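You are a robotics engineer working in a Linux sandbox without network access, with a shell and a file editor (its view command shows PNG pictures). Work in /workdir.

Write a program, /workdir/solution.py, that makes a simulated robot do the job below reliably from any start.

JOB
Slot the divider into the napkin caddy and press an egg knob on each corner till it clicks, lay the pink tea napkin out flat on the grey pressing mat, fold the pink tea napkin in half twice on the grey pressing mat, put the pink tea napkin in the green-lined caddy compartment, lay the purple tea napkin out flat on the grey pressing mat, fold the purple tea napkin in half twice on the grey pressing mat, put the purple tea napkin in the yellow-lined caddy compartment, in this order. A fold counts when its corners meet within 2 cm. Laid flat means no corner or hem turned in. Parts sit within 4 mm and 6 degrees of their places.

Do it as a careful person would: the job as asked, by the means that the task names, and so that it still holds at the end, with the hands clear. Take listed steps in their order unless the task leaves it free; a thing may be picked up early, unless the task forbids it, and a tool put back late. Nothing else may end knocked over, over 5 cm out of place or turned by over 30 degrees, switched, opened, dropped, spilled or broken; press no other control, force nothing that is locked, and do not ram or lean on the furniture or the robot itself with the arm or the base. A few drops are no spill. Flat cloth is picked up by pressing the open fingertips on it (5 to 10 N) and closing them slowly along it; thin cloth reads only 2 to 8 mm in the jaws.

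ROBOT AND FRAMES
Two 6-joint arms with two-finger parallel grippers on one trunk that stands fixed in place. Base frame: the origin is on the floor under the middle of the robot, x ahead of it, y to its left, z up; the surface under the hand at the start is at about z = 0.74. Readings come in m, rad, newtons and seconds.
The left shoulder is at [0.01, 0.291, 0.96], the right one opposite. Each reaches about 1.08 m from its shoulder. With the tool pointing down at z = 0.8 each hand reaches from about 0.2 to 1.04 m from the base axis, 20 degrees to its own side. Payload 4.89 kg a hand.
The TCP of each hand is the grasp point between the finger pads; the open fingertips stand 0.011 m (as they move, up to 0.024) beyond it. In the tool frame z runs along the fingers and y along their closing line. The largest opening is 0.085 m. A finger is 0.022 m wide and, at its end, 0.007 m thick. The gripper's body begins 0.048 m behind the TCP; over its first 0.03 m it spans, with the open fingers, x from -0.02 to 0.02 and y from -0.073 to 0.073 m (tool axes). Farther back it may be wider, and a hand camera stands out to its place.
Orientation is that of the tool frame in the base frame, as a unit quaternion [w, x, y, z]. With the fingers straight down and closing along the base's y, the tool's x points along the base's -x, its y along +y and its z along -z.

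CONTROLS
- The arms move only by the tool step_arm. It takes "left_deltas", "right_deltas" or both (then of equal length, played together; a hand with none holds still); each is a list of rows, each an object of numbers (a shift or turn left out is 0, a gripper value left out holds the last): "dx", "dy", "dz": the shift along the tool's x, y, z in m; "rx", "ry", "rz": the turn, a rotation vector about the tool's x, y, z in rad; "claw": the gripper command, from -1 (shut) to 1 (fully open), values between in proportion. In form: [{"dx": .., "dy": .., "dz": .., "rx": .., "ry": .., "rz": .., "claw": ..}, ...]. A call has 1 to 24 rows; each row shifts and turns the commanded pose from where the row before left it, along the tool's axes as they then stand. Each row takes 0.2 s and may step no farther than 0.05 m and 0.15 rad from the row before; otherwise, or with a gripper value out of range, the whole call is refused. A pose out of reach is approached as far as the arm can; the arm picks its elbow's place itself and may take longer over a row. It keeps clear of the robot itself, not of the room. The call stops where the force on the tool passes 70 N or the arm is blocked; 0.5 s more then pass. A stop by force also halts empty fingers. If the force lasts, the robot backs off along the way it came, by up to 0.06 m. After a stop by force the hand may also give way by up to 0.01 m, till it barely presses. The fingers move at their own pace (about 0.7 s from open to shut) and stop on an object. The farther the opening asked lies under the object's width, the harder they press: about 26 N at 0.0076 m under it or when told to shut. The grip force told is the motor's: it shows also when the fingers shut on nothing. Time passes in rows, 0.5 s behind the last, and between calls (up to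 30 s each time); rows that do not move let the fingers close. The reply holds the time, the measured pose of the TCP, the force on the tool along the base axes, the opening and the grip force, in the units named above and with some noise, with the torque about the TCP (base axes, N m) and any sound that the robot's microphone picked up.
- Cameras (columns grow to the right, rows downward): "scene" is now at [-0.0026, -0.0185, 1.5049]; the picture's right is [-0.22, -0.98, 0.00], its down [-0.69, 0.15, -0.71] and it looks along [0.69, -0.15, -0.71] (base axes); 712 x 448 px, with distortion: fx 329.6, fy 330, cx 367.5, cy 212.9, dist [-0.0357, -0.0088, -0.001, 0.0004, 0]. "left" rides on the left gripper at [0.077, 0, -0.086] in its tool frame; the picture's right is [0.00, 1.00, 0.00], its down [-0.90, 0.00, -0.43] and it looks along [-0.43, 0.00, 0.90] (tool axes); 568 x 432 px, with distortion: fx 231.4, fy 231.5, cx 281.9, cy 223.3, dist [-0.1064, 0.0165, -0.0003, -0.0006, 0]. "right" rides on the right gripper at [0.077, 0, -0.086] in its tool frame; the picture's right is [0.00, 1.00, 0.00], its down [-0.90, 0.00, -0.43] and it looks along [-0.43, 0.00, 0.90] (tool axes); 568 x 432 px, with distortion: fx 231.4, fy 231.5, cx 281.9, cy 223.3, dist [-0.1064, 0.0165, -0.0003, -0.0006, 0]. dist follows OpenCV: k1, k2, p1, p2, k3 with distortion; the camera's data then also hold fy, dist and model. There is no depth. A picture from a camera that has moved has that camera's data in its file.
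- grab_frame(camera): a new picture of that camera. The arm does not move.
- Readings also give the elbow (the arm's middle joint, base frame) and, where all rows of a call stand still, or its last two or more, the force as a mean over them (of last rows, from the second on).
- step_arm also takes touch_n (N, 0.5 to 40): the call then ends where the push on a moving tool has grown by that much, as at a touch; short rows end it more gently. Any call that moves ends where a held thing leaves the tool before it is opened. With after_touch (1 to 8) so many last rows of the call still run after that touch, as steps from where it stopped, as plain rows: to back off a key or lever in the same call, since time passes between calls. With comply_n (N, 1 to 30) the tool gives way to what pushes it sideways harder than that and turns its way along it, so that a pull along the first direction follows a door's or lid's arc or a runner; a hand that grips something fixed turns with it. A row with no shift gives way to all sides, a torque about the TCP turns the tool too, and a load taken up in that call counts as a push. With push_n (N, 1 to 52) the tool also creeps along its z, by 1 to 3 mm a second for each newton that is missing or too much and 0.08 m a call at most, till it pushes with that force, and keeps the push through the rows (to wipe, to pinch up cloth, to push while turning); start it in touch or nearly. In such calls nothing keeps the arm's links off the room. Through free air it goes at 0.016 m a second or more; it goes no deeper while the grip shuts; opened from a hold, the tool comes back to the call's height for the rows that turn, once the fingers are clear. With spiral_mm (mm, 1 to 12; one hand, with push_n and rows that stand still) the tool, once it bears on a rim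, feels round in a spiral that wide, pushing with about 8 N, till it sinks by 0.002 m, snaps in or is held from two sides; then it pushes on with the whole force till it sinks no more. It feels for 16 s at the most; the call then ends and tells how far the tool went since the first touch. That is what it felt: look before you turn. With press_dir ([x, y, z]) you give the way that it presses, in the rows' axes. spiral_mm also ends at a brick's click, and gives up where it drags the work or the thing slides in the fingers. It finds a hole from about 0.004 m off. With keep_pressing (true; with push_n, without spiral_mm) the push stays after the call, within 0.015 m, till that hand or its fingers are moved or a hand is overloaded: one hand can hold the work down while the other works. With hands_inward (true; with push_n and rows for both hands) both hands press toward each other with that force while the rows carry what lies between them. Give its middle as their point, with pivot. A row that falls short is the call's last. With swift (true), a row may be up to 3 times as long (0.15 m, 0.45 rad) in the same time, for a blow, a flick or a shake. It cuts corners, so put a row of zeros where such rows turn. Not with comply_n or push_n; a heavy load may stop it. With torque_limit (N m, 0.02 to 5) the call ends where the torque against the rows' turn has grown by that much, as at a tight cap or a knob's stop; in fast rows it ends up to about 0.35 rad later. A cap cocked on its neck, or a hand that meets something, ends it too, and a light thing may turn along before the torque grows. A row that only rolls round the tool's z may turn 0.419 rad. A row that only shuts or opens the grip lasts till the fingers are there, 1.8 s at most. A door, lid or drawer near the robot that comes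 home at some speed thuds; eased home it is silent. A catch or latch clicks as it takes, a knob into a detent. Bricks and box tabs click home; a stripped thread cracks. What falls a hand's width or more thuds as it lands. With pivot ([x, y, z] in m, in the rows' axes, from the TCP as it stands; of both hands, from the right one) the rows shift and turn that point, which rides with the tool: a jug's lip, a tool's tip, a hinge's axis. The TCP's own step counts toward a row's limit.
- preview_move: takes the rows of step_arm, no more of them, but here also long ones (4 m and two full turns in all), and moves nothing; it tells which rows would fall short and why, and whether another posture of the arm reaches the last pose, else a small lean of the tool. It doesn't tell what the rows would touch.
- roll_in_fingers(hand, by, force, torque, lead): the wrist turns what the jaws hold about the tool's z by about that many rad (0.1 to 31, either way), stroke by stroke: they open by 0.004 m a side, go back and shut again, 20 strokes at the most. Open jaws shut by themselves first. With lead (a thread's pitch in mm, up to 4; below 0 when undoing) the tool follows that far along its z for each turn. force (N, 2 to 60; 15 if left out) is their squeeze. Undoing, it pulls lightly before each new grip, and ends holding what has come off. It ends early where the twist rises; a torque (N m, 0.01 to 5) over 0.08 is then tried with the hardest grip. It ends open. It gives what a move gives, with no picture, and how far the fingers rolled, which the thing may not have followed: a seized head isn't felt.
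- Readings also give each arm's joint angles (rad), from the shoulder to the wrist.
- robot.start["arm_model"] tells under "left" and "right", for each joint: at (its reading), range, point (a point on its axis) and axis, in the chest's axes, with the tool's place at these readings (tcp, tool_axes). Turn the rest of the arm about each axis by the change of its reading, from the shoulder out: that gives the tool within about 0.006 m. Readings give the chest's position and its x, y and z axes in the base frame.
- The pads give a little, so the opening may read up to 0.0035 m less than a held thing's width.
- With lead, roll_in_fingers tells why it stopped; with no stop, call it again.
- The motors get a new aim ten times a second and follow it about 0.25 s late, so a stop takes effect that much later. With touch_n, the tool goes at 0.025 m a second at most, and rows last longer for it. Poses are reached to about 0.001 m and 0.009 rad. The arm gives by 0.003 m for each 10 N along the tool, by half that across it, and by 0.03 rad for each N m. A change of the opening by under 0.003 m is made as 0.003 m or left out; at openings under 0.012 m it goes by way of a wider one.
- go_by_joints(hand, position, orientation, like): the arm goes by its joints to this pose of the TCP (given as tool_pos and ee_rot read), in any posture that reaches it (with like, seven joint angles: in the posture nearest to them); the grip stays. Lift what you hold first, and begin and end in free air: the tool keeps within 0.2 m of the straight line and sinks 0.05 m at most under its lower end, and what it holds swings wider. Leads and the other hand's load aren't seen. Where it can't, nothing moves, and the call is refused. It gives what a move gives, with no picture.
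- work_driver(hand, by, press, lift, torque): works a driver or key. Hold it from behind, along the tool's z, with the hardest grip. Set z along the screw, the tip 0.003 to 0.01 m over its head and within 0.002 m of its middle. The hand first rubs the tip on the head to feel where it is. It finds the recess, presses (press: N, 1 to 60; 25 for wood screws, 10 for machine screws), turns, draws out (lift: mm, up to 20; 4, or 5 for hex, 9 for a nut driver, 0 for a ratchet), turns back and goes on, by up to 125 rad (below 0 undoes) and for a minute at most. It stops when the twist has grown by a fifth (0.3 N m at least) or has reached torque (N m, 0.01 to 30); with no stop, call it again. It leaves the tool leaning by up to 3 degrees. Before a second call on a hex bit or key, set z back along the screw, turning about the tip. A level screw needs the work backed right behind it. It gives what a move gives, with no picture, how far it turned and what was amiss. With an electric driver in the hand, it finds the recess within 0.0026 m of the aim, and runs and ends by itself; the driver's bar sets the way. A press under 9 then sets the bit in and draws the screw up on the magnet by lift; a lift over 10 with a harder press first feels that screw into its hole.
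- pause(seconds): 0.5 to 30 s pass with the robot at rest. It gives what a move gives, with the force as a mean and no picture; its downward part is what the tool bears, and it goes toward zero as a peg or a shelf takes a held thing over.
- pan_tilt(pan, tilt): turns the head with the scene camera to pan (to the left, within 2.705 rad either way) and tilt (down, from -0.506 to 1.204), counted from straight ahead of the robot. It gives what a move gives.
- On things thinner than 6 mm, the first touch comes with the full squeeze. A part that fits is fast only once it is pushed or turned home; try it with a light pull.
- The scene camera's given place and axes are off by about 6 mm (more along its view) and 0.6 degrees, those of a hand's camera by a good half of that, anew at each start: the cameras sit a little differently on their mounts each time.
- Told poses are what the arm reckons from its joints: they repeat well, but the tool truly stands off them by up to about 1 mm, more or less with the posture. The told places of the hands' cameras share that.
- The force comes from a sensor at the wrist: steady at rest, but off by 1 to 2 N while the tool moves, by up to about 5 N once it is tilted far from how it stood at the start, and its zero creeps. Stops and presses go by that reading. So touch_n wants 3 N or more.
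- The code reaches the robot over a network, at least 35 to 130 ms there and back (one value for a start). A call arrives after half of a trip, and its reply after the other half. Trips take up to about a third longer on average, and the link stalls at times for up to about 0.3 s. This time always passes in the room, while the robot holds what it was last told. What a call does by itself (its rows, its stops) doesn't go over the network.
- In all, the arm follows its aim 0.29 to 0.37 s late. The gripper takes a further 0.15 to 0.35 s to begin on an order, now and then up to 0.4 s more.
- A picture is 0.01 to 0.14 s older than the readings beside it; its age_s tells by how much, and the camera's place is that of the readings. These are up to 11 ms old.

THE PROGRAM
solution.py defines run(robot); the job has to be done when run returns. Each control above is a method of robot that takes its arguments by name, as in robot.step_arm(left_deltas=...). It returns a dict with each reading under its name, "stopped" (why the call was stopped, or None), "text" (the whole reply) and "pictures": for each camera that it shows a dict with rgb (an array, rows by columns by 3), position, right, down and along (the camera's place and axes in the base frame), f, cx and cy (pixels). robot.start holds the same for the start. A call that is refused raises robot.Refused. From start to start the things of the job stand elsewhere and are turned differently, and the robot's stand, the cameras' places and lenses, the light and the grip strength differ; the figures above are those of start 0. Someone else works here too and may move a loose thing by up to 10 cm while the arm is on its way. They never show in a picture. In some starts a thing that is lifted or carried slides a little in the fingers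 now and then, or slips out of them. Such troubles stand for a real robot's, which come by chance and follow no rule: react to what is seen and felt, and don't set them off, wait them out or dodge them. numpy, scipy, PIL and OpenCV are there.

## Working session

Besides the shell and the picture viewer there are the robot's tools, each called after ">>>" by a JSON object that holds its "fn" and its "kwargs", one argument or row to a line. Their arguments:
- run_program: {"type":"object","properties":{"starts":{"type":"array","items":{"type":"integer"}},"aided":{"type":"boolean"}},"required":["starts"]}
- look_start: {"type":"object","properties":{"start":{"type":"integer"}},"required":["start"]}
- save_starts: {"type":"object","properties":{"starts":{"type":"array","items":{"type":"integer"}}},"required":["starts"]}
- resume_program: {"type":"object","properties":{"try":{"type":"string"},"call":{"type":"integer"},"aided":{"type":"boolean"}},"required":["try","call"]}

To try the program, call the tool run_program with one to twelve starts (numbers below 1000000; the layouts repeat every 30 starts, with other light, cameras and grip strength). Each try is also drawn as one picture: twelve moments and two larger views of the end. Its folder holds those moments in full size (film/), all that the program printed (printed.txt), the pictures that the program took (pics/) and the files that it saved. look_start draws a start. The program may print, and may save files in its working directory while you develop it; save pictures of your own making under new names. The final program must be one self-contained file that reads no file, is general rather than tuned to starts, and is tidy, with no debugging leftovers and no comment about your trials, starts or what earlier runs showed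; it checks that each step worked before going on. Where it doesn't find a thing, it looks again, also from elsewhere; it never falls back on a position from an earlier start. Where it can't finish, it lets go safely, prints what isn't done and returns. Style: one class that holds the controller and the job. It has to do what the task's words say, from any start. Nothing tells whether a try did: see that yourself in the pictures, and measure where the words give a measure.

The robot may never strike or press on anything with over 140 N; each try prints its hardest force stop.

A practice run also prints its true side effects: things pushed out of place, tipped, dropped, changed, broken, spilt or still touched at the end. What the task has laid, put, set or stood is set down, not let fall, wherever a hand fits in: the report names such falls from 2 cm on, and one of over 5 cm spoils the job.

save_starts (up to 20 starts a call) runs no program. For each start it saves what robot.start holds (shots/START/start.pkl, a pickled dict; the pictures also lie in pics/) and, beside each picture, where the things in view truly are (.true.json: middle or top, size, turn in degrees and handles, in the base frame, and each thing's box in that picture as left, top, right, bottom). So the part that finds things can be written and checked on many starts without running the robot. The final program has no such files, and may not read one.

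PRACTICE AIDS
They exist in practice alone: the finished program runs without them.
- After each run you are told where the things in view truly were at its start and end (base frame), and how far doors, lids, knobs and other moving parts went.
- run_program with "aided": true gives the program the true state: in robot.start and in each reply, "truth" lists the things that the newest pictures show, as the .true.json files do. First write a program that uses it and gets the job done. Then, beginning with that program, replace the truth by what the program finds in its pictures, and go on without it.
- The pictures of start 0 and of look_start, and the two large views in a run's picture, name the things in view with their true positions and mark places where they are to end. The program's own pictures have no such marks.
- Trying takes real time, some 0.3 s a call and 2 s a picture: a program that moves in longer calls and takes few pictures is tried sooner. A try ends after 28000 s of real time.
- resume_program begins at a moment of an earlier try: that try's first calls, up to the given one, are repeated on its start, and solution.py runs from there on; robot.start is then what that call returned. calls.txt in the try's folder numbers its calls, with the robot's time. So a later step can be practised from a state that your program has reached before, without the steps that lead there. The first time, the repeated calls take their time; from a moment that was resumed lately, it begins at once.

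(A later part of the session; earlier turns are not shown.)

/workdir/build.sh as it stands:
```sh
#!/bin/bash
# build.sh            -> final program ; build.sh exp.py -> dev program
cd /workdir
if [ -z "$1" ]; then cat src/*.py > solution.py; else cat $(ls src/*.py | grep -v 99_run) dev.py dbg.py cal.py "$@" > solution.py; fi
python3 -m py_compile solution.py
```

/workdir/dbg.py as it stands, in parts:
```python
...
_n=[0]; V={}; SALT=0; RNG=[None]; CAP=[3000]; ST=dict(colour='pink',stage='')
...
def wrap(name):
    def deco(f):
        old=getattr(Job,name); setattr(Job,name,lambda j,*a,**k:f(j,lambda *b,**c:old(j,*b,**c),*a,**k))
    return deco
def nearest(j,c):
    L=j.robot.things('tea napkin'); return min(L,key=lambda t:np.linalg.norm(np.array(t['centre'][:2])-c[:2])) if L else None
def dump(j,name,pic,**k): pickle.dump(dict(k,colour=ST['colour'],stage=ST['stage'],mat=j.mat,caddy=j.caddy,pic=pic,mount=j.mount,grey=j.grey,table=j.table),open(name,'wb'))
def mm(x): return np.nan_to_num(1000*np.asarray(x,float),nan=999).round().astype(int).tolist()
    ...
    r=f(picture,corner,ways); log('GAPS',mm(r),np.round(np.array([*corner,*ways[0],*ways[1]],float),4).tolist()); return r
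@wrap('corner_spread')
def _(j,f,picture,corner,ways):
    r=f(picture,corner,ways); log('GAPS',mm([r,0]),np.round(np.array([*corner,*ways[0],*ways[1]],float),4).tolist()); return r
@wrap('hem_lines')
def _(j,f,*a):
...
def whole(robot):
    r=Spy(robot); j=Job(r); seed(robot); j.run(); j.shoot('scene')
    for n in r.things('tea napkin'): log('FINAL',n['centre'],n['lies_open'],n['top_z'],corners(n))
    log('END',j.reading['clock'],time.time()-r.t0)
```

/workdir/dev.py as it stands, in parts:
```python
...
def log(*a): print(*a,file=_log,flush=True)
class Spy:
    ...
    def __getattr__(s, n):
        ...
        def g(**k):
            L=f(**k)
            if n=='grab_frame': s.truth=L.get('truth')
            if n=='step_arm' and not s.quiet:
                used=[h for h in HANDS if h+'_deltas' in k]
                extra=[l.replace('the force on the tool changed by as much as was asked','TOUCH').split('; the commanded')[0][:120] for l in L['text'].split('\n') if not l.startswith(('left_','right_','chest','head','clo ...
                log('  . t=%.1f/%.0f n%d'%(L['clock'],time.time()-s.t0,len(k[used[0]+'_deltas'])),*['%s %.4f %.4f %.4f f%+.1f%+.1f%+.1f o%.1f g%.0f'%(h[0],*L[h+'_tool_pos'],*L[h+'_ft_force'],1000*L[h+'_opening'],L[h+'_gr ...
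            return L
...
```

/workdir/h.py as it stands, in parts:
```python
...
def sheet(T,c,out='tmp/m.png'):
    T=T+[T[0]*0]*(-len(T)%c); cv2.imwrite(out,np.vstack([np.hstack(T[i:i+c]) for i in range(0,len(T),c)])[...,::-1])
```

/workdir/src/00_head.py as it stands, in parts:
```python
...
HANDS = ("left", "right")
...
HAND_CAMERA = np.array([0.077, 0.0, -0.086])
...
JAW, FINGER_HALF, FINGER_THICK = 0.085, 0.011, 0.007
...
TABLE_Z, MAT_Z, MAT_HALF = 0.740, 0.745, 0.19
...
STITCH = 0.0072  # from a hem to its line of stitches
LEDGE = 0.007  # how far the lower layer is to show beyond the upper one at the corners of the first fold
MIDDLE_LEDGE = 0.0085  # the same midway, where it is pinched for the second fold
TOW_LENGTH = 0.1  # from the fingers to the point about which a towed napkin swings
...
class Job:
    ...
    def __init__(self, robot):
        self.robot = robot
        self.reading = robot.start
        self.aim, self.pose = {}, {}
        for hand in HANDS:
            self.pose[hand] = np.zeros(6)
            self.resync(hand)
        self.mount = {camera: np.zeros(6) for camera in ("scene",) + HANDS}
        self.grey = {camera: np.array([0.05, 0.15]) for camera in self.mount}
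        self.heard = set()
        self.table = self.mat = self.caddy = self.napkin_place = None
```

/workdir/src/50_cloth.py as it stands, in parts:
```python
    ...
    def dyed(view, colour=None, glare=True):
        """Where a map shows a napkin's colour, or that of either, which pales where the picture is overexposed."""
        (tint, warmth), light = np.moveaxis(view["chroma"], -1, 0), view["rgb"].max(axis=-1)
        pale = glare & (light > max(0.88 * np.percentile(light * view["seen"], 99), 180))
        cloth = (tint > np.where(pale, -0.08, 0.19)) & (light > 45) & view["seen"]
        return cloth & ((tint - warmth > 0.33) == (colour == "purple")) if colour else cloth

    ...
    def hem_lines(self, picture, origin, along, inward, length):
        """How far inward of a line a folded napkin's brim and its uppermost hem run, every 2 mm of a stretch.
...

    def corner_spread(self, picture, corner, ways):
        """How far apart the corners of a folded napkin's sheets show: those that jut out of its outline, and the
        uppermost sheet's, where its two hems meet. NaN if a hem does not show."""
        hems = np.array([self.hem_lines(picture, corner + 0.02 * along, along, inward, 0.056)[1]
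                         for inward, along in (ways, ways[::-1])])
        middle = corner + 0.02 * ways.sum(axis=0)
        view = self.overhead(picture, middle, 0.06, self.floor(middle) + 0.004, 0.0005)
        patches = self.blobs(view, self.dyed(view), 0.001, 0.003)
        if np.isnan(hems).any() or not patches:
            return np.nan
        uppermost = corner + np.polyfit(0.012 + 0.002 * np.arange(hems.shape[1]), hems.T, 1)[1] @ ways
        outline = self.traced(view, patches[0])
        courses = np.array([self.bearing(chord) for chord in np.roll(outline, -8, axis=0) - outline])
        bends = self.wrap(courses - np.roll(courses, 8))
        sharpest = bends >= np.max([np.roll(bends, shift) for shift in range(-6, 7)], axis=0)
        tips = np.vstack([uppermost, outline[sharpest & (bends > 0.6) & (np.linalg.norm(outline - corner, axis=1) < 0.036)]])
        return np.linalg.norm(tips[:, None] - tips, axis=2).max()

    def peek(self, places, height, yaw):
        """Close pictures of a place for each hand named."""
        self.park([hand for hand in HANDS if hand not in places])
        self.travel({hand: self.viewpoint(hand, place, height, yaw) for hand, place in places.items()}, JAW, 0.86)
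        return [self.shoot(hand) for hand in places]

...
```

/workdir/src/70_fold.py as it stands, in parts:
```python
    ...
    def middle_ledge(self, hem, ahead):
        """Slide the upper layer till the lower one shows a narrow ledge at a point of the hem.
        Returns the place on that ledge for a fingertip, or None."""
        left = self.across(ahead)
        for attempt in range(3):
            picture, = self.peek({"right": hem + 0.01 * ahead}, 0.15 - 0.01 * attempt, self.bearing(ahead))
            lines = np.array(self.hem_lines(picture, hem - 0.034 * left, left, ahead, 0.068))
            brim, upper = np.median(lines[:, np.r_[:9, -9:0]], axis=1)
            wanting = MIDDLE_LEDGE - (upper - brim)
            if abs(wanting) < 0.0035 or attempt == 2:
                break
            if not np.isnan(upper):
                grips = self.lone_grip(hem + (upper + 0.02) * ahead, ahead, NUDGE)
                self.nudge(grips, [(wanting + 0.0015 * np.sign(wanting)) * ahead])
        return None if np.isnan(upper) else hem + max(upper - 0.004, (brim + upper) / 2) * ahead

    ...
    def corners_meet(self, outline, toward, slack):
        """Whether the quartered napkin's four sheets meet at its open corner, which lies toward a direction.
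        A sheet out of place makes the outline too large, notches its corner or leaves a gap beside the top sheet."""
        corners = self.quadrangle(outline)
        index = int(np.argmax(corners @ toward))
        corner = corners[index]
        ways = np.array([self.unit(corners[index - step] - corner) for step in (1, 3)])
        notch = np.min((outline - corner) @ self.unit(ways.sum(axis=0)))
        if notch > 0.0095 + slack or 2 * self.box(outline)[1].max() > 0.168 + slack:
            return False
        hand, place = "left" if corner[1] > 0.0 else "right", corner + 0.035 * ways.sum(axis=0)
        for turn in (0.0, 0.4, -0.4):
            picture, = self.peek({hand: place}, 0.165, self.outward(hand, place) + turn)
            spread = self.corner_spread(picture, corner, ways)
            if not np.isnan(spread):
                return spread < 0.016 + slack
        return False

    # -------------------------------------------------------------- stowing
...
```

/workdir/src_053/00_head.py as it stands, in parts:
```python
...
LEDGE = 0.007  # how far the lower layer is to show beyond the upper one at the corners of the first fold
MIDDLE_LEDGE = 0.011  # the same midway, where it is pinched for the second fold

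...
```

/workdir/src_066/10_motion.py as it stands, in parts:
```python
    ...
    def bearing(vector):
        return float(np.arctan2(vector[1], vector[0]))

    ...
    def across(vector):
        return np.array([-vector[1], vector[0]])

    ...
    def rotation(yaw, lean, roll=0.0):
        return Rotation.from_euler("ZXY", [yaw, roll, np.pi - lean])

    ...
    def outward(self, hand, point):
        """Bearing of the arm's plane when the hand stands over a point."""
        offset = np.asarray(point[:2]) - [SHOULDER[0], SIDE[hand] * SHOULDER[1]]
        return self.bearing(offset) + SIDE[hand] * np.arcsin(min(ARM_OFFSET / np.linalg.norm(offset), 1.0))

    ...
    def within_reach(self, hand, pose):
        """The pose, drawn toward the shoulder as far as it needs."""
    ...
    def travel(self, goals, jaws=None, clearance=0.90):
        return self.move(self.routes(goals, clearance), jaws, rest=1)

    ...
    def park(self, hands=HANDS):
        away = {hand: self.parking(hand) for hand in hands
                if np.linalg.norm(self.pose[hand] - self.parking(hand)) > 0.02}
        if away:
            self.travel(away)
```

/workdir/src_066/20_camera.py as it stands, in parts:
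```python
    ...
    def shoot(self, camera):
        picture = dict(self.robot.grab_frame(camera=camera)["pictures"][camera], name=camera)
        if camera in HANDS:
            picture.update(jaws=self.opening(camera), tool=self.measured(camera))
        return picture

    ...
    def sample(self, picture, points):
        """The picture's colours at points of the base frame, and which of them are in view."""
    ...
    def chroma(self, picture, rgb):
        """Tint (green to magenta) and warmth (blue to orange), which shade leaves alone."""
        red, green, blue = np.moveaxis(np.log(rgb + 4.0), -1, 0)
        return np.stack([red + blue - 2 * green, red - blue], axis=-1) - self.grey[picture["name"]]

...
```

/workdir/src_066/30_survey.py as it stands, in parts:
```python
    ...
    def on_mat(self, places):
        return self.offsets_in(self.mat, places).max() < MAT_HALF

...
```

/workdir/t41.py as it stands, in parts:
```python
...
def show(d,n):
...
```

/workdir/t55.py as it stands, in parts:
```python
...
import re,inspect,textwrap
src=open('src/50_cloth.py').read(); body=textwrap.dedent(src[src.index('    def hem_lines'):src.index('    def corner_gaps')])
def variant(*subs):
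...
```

```bash
cd /workdir && cp -r src src_084 && python3 - <<'EOF'
import re
def sub(f,a,b,n=1):
    s=open(f).read(); assert s.count(a)==n,(f,a,s.count(a)); open(f,'w').write(s.replace(a,b))
f='src/50_cloth.py'
sub(f,'''    def corner_spread(self, picture, corner, ways):
        """How far apart the corners of a folded napkin's sheets show: those that jut out of its outline, and the
        uppermost sheet's, where its two hems meet. NaN if a hem does not show."""
        hems = np.array([self.hem_lines(picture, corner + 0.02 * along, along, inward, 0.056)[1]
''','''    def corner_tips(self, picture, corner, ways, length):
        """Where the corners of a folded napkin's sheets show: first the uppermost sheet's, where its two hems meet,
        then those that jut out of the outline. None if a hem does not show along a stretch of some length."""
        hems = np.array([self.hem_lines(picture, corner + 0.02 * along, along, inward, length)[1]
''')
sub(f,'''        if np.isnan(hems).any() or not patches:
            return np.nan
''','''        if np.isnan(hems).any() or not patches:
            return None
''')
sub(f,'''        tips = np.vstack([uppermost, outline[sharpest & (bends > 0.6) & (np.linalg.norm(outline - corner, axis=1) < 0.036)]])
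        return np.linalg.norm(tips[:, None] - tips, axis=2).max()
''','''        return np.vstack([uppermost, outline[sharpest & (bends > 0.6) & (np.linalg.norm(outline - corner, axis=1) < 0.036)]])

    def tip_height(self, tip, way):
        """How far over the mat a napkin's corner stands, seen from low behind it along a way across the table."""
        hand, yaw, lean = "left" if way[1] < 0 else "right", self.bearing(way), 0.5
        lens = np.append(tip - 0.22 * way, MAT_Z + 0.1)
        self.park([other for other in HANDS if other != hand])
        pose = np.array([*(lens - self.rotation(yaw, lean).apply(HAND_CAMERA)), yaw, lean, 0.0])
        self.travel({hand: self.within_reach(hand, pose)}, JAW, 0.86)
        picture = self.shoot(hand)
        aside, heights = np.meshgrid(np.arange(-0.01, 0.01, 0.0005), np.arange(0.0, 0.03, 0.0005))
        rgb, seen = self.sample(picture, np.dstack([tip + aside[..., None] * self.across(way), MAT_Z + heights]))
        cloth = self.dyed(dict(rgb=rgb, chroma=self.chroma(picture, rgb), seen=seen), glare=False)
        return heights[cloth.sum(axis=1) > 2].max(initial=0.0)
''')
f='src/70_fold.py'
sub(f,'''        A sheet out of place makes the outline too large, notches its corner or leaves a gap beside the top sheet."""''',
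'''        A sheet out of place makes the outline too large, notches its corner or leaves a gap beside the top sheet.
        How high that sheet's corner curls up is measured on the mat, and taken to stay so."""''')
sub(f,'''        for turn in (0.0, 0.4, -0.4):
            picture, = self.peek({hand: place}, 0.165, self.outward(hand, place) + turn)
            spread = self.corner_spread(picture, corner, ways)
            if not np.isnan(spread):
                return spread < 0.016 + slack
        return False
''','''        for turn, length in ((0.0, 0.056), (0.4, 0.09), (-0.4, 0.036)):
            picture, = self.peek({hand: place}, 0.165, self.outward(hand, place) + turn)
            tips = self.corner_tips(picture, corner, ways, length)
            if tips is not None:
                if self.on_mat(corner):
                    self.curl = self.tip_height(tips[0], -ways[np.argmax(np.abs(ways[:, 1]))])
                spread = np.linalg.norm(tips[:, None] - tips, axis=2).max()
                return spread < 0.016 + slack and np.hypot(spread, self.curl) < 0.019 + slack
        return False
''')
sub(f,'''        return None if np.isnan(upper) else hem + max(upper - 0.004, (brim + upper) / 2) * ahead''',
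'''        return None if np.isnan(upper) else hem + max(upper - 0.0038, min(brim + 0.0055, upper - 0.002)) * ahead''')
sub(f,'''            if abs(wanting) < 0.0035 or attempt == 2:''','''            if abs(wanting) < 0.0028 or attempt == 2:''')
f='src/00_head.py'
sub(f,'LEDGE = 0.007 ','LEDGE = 0.008 ')
sub(f,'MIDDLE_LEDGE = 0.0085 ','MIDDLE_LEDGE = 0.011 ')
sub(f,'self.caddy = self.napkin_place = None','self.caddy = self.napkin_place = self.curl = None')
f='dbg.py'
sub(f,'''@wrap('corner_spread')
def _(j,f,picture,corner,ways):
    r=f(picture,corner,ways); log('GAPS',mm([r,0]),np.round(np.array([*corner,*ways[0],*ways[1]],float),4).tolist()); return r
''','''@wrap('corner_tips')
def _(j,f,picture,corner,ways,length):
    t=f(picture,corner,ways,length); r=np.nan if t is None else np.linalg.norm(t[:,None]-t,axis=2).max()
    log('GAPS',mm([r,0]),np.round(np.array([*corner,*ways[0],*ways[1]],float),4).tolist()); return t
@wrap('tip_height')
def _(j,f,tip,way):
    r=f(tip,way); n=nearest(j,tip); dump(j,'t%02d.pkl'%_n[0],j.robot.last,tip=tip,way=way,nap=n); log('CURL',_n[0],mm(r),n and mm(np.array(n['own_corners'])[:,2]-MAT_Z)); return r
''')
f='dev.py'
sub(f,"""*['%s %.4f %.4f %.4f f%+.1f%+.1f%+.1f o%.1f g%.0f'%(h[0],*L[h+'_tool_pos'],*L[h+'_ft_force'],1000*L[h+'_opening'],L[h+'_gripper_force']) for h in used],""",
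"""*['%s %.4f %.4f %.4f f%+.1f%+.1f%+.1f o%.1f g%.0f m%+.2f%+.2f'%(h[0],*L[h+'_tool_pos'],*L[h+'_ft_force'],1000*L[h+'_opening'],L[h+'_gripper_force'],*L[h+'_moment'][:2]) for h in used],""")
EOF
grep -h "^HEM" runs/066_start*/log.txt | awk '{print $4-$3}' | sort -n | uniq -c | tr '\n' ';'; echo; for d in runs/066_start10[3-9] runs/066_start11[0-2]; do grep -E "^(HEM|NUDGE|STEP fold_|STEP square|GAPS)" $d/log.txt | cut -c1-60 | awk '/^GAPS/{printf "g%s%s ",$2,$3;next} /^HEM/{printf "H%d ",$4-$3;next} /^NUDGE/{$1="";printf "N%s ",$0;next} /fold_first/{printf "\n";next} /square/{printf "| "}'; done; cat e34.py; cat tmp/e21b.py | head -20
```

```text
      1 0;      1 2;      1 3;      1 4;      1 5;      2 6;      1 7;      6 8;      8 9;      6 10;      1 11;      1 12;      1 14;      1 15;

g[17,6] g[21,1] N 2 [[-11, 6], [-16, 6]] g[8,2] g[9,1] | H14 N 1 [[-7, 0]] H9 g[3,0] 
g[24,-1] g[24,7] N 2 [[-19, -8], [-19, -8]] g[7,0] g[8,1] | H10 g[7,0] g[5,0] 
g[24,0] g[13,8] N 2 [[-18, -9], [-7, -9]] g[11,0] g[9,1] N 2 [[-5, -1], [-2, -1]] g[9,1] g[7,1] | H8 g[5,0] g[11,0] 
g[-3,0] g[-1,5] N 2 [[11, -6], [11, -6]] g[8,1] g[5,0] | H0 N 1 [[10, 0]] H2 N 1 [[8, 0]] H3 
g[18,1] g[15,10] N 2 [[-12, -11], [-9, -11]] g[7,2] g[9,1] | H15 N 1 [[-8, 0]] H9 g[6,0] g[21,0] 
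g[24,0] g[1,13] N 2 [[-18, -15], [21, -13]] g[8,2] g[15,1] N 2 [[-1, 1], [-9, 0]] g[10,2] g[8,2] | H10 g[4,0] g[17,0] 
g[26,0] g[13,15] N 2 [[-20, -17], [-5, -16]] g[6,4] g[9,1] | H10 g[2,0] g[16,0] 
g[0,5] g[12,-1] N 2 [[17, 7], [-6, 7]] g[8,5] g[9,0] N 2 [[-1, 6], [-2, 6]] g[7,2] g[6,2] | H8 g[17,0] 
g[12,0] g[0,5] N 2 [[-6, -5], [29, -5]] g[9,0] g[23,1] N 2 [[-2, -1], [-18, -1]] g[7,1] g[11,0] N 2 [[0, 1], [-5, 1]] g[7,0] g[7,0] | H5 
g[10,16] g[19,999] N 2 [[-4, 18], [-13, 18]] g[8,1] g[14,-4] N 2 [[-1, 5], [-8, 5]] g[8,1] g[7,999] | H8 
g[1,10] g[13,-2] N 2 [[6, 14], [-7, 14]] g[5,1] g[6,1] | H9 
g[27,1] g[23,2] N 2 [[-22, -2], [-17, -2]] g[7,1] g[7,1] | H8 
g[13,7] g[24,2] N 2 [[-7, 5], [-18, 6]] g[8,0] g[8,6] N 2 [[-1, -7], [-2, -7]] g[5,1] g[8,1] | H8 g[7,0] g[14,0] 
g[3,13] g[10,0] N 2 [[5, 14], [-3, 14]] g[7,2] g[3,1] N 2 [[0, 2], [5, 1]] g[8,2] g[7,1] | H6 g[8,0] g[23,0] 
g[24,999] g[13,10] N 2 [[-19, -12], [-6, -11]] g[7,1] g[8,1] | H11 
g[25,1] g[6,10] N 2 [[-20, -11], [2, -10]] g[13,0] g[7,0] N 2 [[-6, 0], [0, 0]] g[11,0] g[7,1] | H10 g[25,0] 
g[12,1] g[4,13] N 2 [[-5, -13], [4, -12]] g[11,1] g[8,2] | H9 g[10,0] 
g[10,0] g[12,1] N 2 [[-4, -1], [-6, -1]] g[8,0] g[7,2] | H10 g[13,0] g[2,0] 
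g[25,0] g[27,3] N 2 [[-20, -3], [-22, -3]] g[6,0] g[7,1] | H10 g[999,0] g[999,0] g[999,0] 
g[13,4] g[15,0] N 2 [[-7, 4], [-9, 4]] g[7,1] g[7,-1] | H9 g[7,0] g[14,0] 
g[13,7] g[18,0] N 2 [[-7, 7], [-12, 7]] g[8,0] g[10,3] | H12 N 1 [[-5, 0]] H9 CAP[0]=2700
def run(robot): whole(robot)
def run(robot):
    r=Spy(robot); j=calibrated(Job(r),7); j.shoot('scene'); seed(robot)
    sq=np.vstack([np.linspace(a,b,300) for a,b in zip([[.5,-.2],[.8,-.2],[.8,.1],[.5,.1]],[[.8,-.2],[.8,.1],[.5,.1],[.5,-.2]])])
    h=sq*[.5,1]+[.25,0]; q=sq*[.5,.5]+[.25,0]; c=q-q.mean(0)+j.compartment('pink')[:2]
    L=[h,h,q,q,c]; j.locate_caddy=lambda:0; j.see_napkin=lambda c,n: L.pop(0); j.on_mat=lambda *a:True
    r.things=lambda n:[dict(centre=[.6,0,0],own_corners=[[.5,.1,.75],[.5,-.2,.75],[.52,-.19,.75],[.52,.11,.75]],lies_open=1,top_z=1)]
    old=j.hem_lines; G=[.015,.0,.015,.0,.007,.0,.007,0,.016,.008]+[.007]*30
    def fake(*a):
        b,u=old(*a); g=G.pop(0); return 0*b,0*b+g
    cs=j.corner_spread; j.corner_spread=lambda *a: 0*cs(*a); j.hem_lines=fake; j.blobs=lambda v,m,*a:[np.pad(np.ones((50,50),bool),20)]; j.holding=lambda h:True
    f=j.fold_twice("pink",sq,0.); print(f is not None, j.put_away("pink",*f,0.)); j.set_down(); j.park()
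```

```bash
cd /workdir && sed -i 's/cs=j.corner_spread; j.corner_spread=lambda \*a: 0\*cs(\*a)/cs=j.corner_tips; j.corner_tips=lambda *a: (cs(*a),np.array([a[1]]))[1]/' tmp/e21b.py && cat > e43.py <<'EOF'
CAP[0]=2300
@wrap('corners_meet')
def _(j,f,outline,toward,slack):
    j.curl=j.curl or 0.; f(outline,toward,.03); return True
def run(robot): whole(robot)
EOF
./build.sh e34.py tmp/e21b.py && python3 fake.py 7; tail -30 /tmp/log.txt | cut -c1-150; ./build.sh e43.py
```

```text
True True
STEP corners_meet fold2 True
  . t=0.0/0 n17 l 0.4600 0.5600 1.0800 f+0.0+0.0+0.0 o85.0 g0 m+0.00+0.00  ['']
  . t=0.0/0 n16 r 0.6395 -0.0620 0.8374 f+0.0+0.0+0.0 o46.0 g0 m+0.00+0.00  ['']
  . t=0.0/0 n4 r 0.6395 -0.0620 0.7694 f+0.0+0.0+0.0 o46.0 g0 m+0.00+0.00  ['']
  . t=0.0/0 n3 r 0.6395 -0.0620 0.7694 f+0.0+0.0+0.0 o46.0 g0 m+0.00+0.00 {'push_n': 10.0} ['']
PRESS True [46, 0] {'r': [0.65, -0.062, 1.571, 0.0]}
  . t=0.0/0 n21 r 0.6171 -0.0620 0.7726 f+0.0+0.0+0.0 o2.0 g30 m+0.00+0.00  ['']
  . t=0.0/0 n3 r 0.6171 -0.0620 0.7906 f+0.0+0.0+0.0 o2.0 g30 m+0.00+0.00  ['']
BITE stow True 1 plough 46 [(2.0, 30)]
  . t=0.0/0 n24 r 0.7304 -0.2572 0.7805 f+0.0+0.0+0.0 o2.0 g30 m+0.00+0.00  ['']
  . t=0.0/0 n1 r 0.7304 -0.2572 0.7805 f+0.0+0.0+0.0 o2.0 g30 m+0.00+0.00  ['']
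  . t=0.0/0 n17 r 0.7736 -0.4433 0.7875 f+0.0+0.0+0.0 o2.0 g30 m+0.00+0.00  ['']
  . t=0.0/0 n1 r 0.7736 -0.4433 0.7875 f+0.0+0.0+0.0 o15.0 g0 m+0.00+0.00  ['']
  . t=0.0/0 n2 r 0.7736 -0.4433 0.8275 f+0.0+0.0+0.0 o15.0 g0 m+0.00+0.00  ['']
STEP stow True t=0/0 {}
  . t=0.0/0 n6 r 0.8221 -0.3507 0.8141 f+0.0+0.0+0.0 o85.0 g0 m+0.00+0.00  ['']
PEEK 9 stow PAIRS [[20, 10, 0], [20, 10, 0]]
GAPS [0, 0] [0.7231, -0.3102, 1.0, -0.0, 0.0, -1.0]
  . t=0.0/0 n18 r 0.7231 -0.4214 0.8064 f+0.0+0.0+0.0 o85.0 g0 m+0.00+0.00  ['']
CURL 9 0 [5, 5, 5, 5]
STEP corners_meet stow True
  . t=0.0/0 n15 l 0.6530 0.0426 1.0800 f+0.0+0.0+0.0 o85.0 g0 m+0.00+0.00  ['']
  . t=0.0/0 n7 l 0.6530 0.0426 0.7450 f+0.0+0.0+0.0 o85.0 g0 m+0.00+0.00 {'touch_n': 4.0} ['']
  . t=0.0/0 n1 l 0.6530 0.0426 0.7450 f+0.0+0.0+0.0 o85.0 g0 m+0.00+0.00  ['']
  . t=0.0/0 n3 l 0.6530 0.0426 0.7950 f+0.0+0.0+0.0 o85.0 g0 m+0.00+0.00  ['']
  . t=0.0/0 n11 r 0.6530 -0.1574 0.8064 f+0.0+0.0+0.0 o85.0 g0 m+0.00+0.00  ['']
  . t=0.0/0 n2 r 0.6530 -0.1574 0.7450 f+0.0+0.0+0.0 o85.0 g0 m+0.00+0.00 {'touch_n': 4.0} ['']
  . t=0.0/0 n1 r 0.6530 -0.1574 0.7450 f+0.0+0.0+0.0 o85.0 g0 m+0.00+0.00  ['']
  . t=0.0/0 n3 r 0.6530 -0.1574 0.7950 f+0.0+0.0+0.0 o85.0 g0 m+0.00+0.00  ['']
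  . t=0.0/1 n18 l 0.4600 0.5600 1.0800 f+0.0+0.0+0.0 o85.0 g0 m+0.00+0.00 r 0.4600 -0.5600 1.0800 f+0.0+0.0+0.0 o85.0 g0 m+0.00+0.00  ['']
```

```bash
cd /workdir && sed -i 's/                if self.on_mat(corner):/                if self.floor(corner) != LINING_Z:/' src/70_fold.py && ./build.sh e43.py && tail -8 solution.py && grep -n "def on_mat" -A4 src/*.py
```

```text
    j.mat,j.table,j.caddy=(np.array(c[k]) for k in ('mat','table','caddy'))
    j.mount={k:np.array(v) for k,v in c['mount'].items()}; j.grey={k:np.array(v) for k,v in c['grey'].items()}
    return j
CAP[0]=2300
@wrap('corners_meet')
def _(j,f,outline,toward,slack):
    j.curl=j.curl or 0.; f(outline,toward,.03); return True
def run(robot): whole(robot)
src/30_survey.py:39:    def on_mat(self, places):
src/30_survey.py-40-        return self.offsets_in(self.mat, places).max() < MAT_HALF
src/30_survey.py-41-
src/30_survey.py-42-    def balance(self, picture):
src/30_survey.py-43-        """Take the camera's colour cast from the mat."""
```

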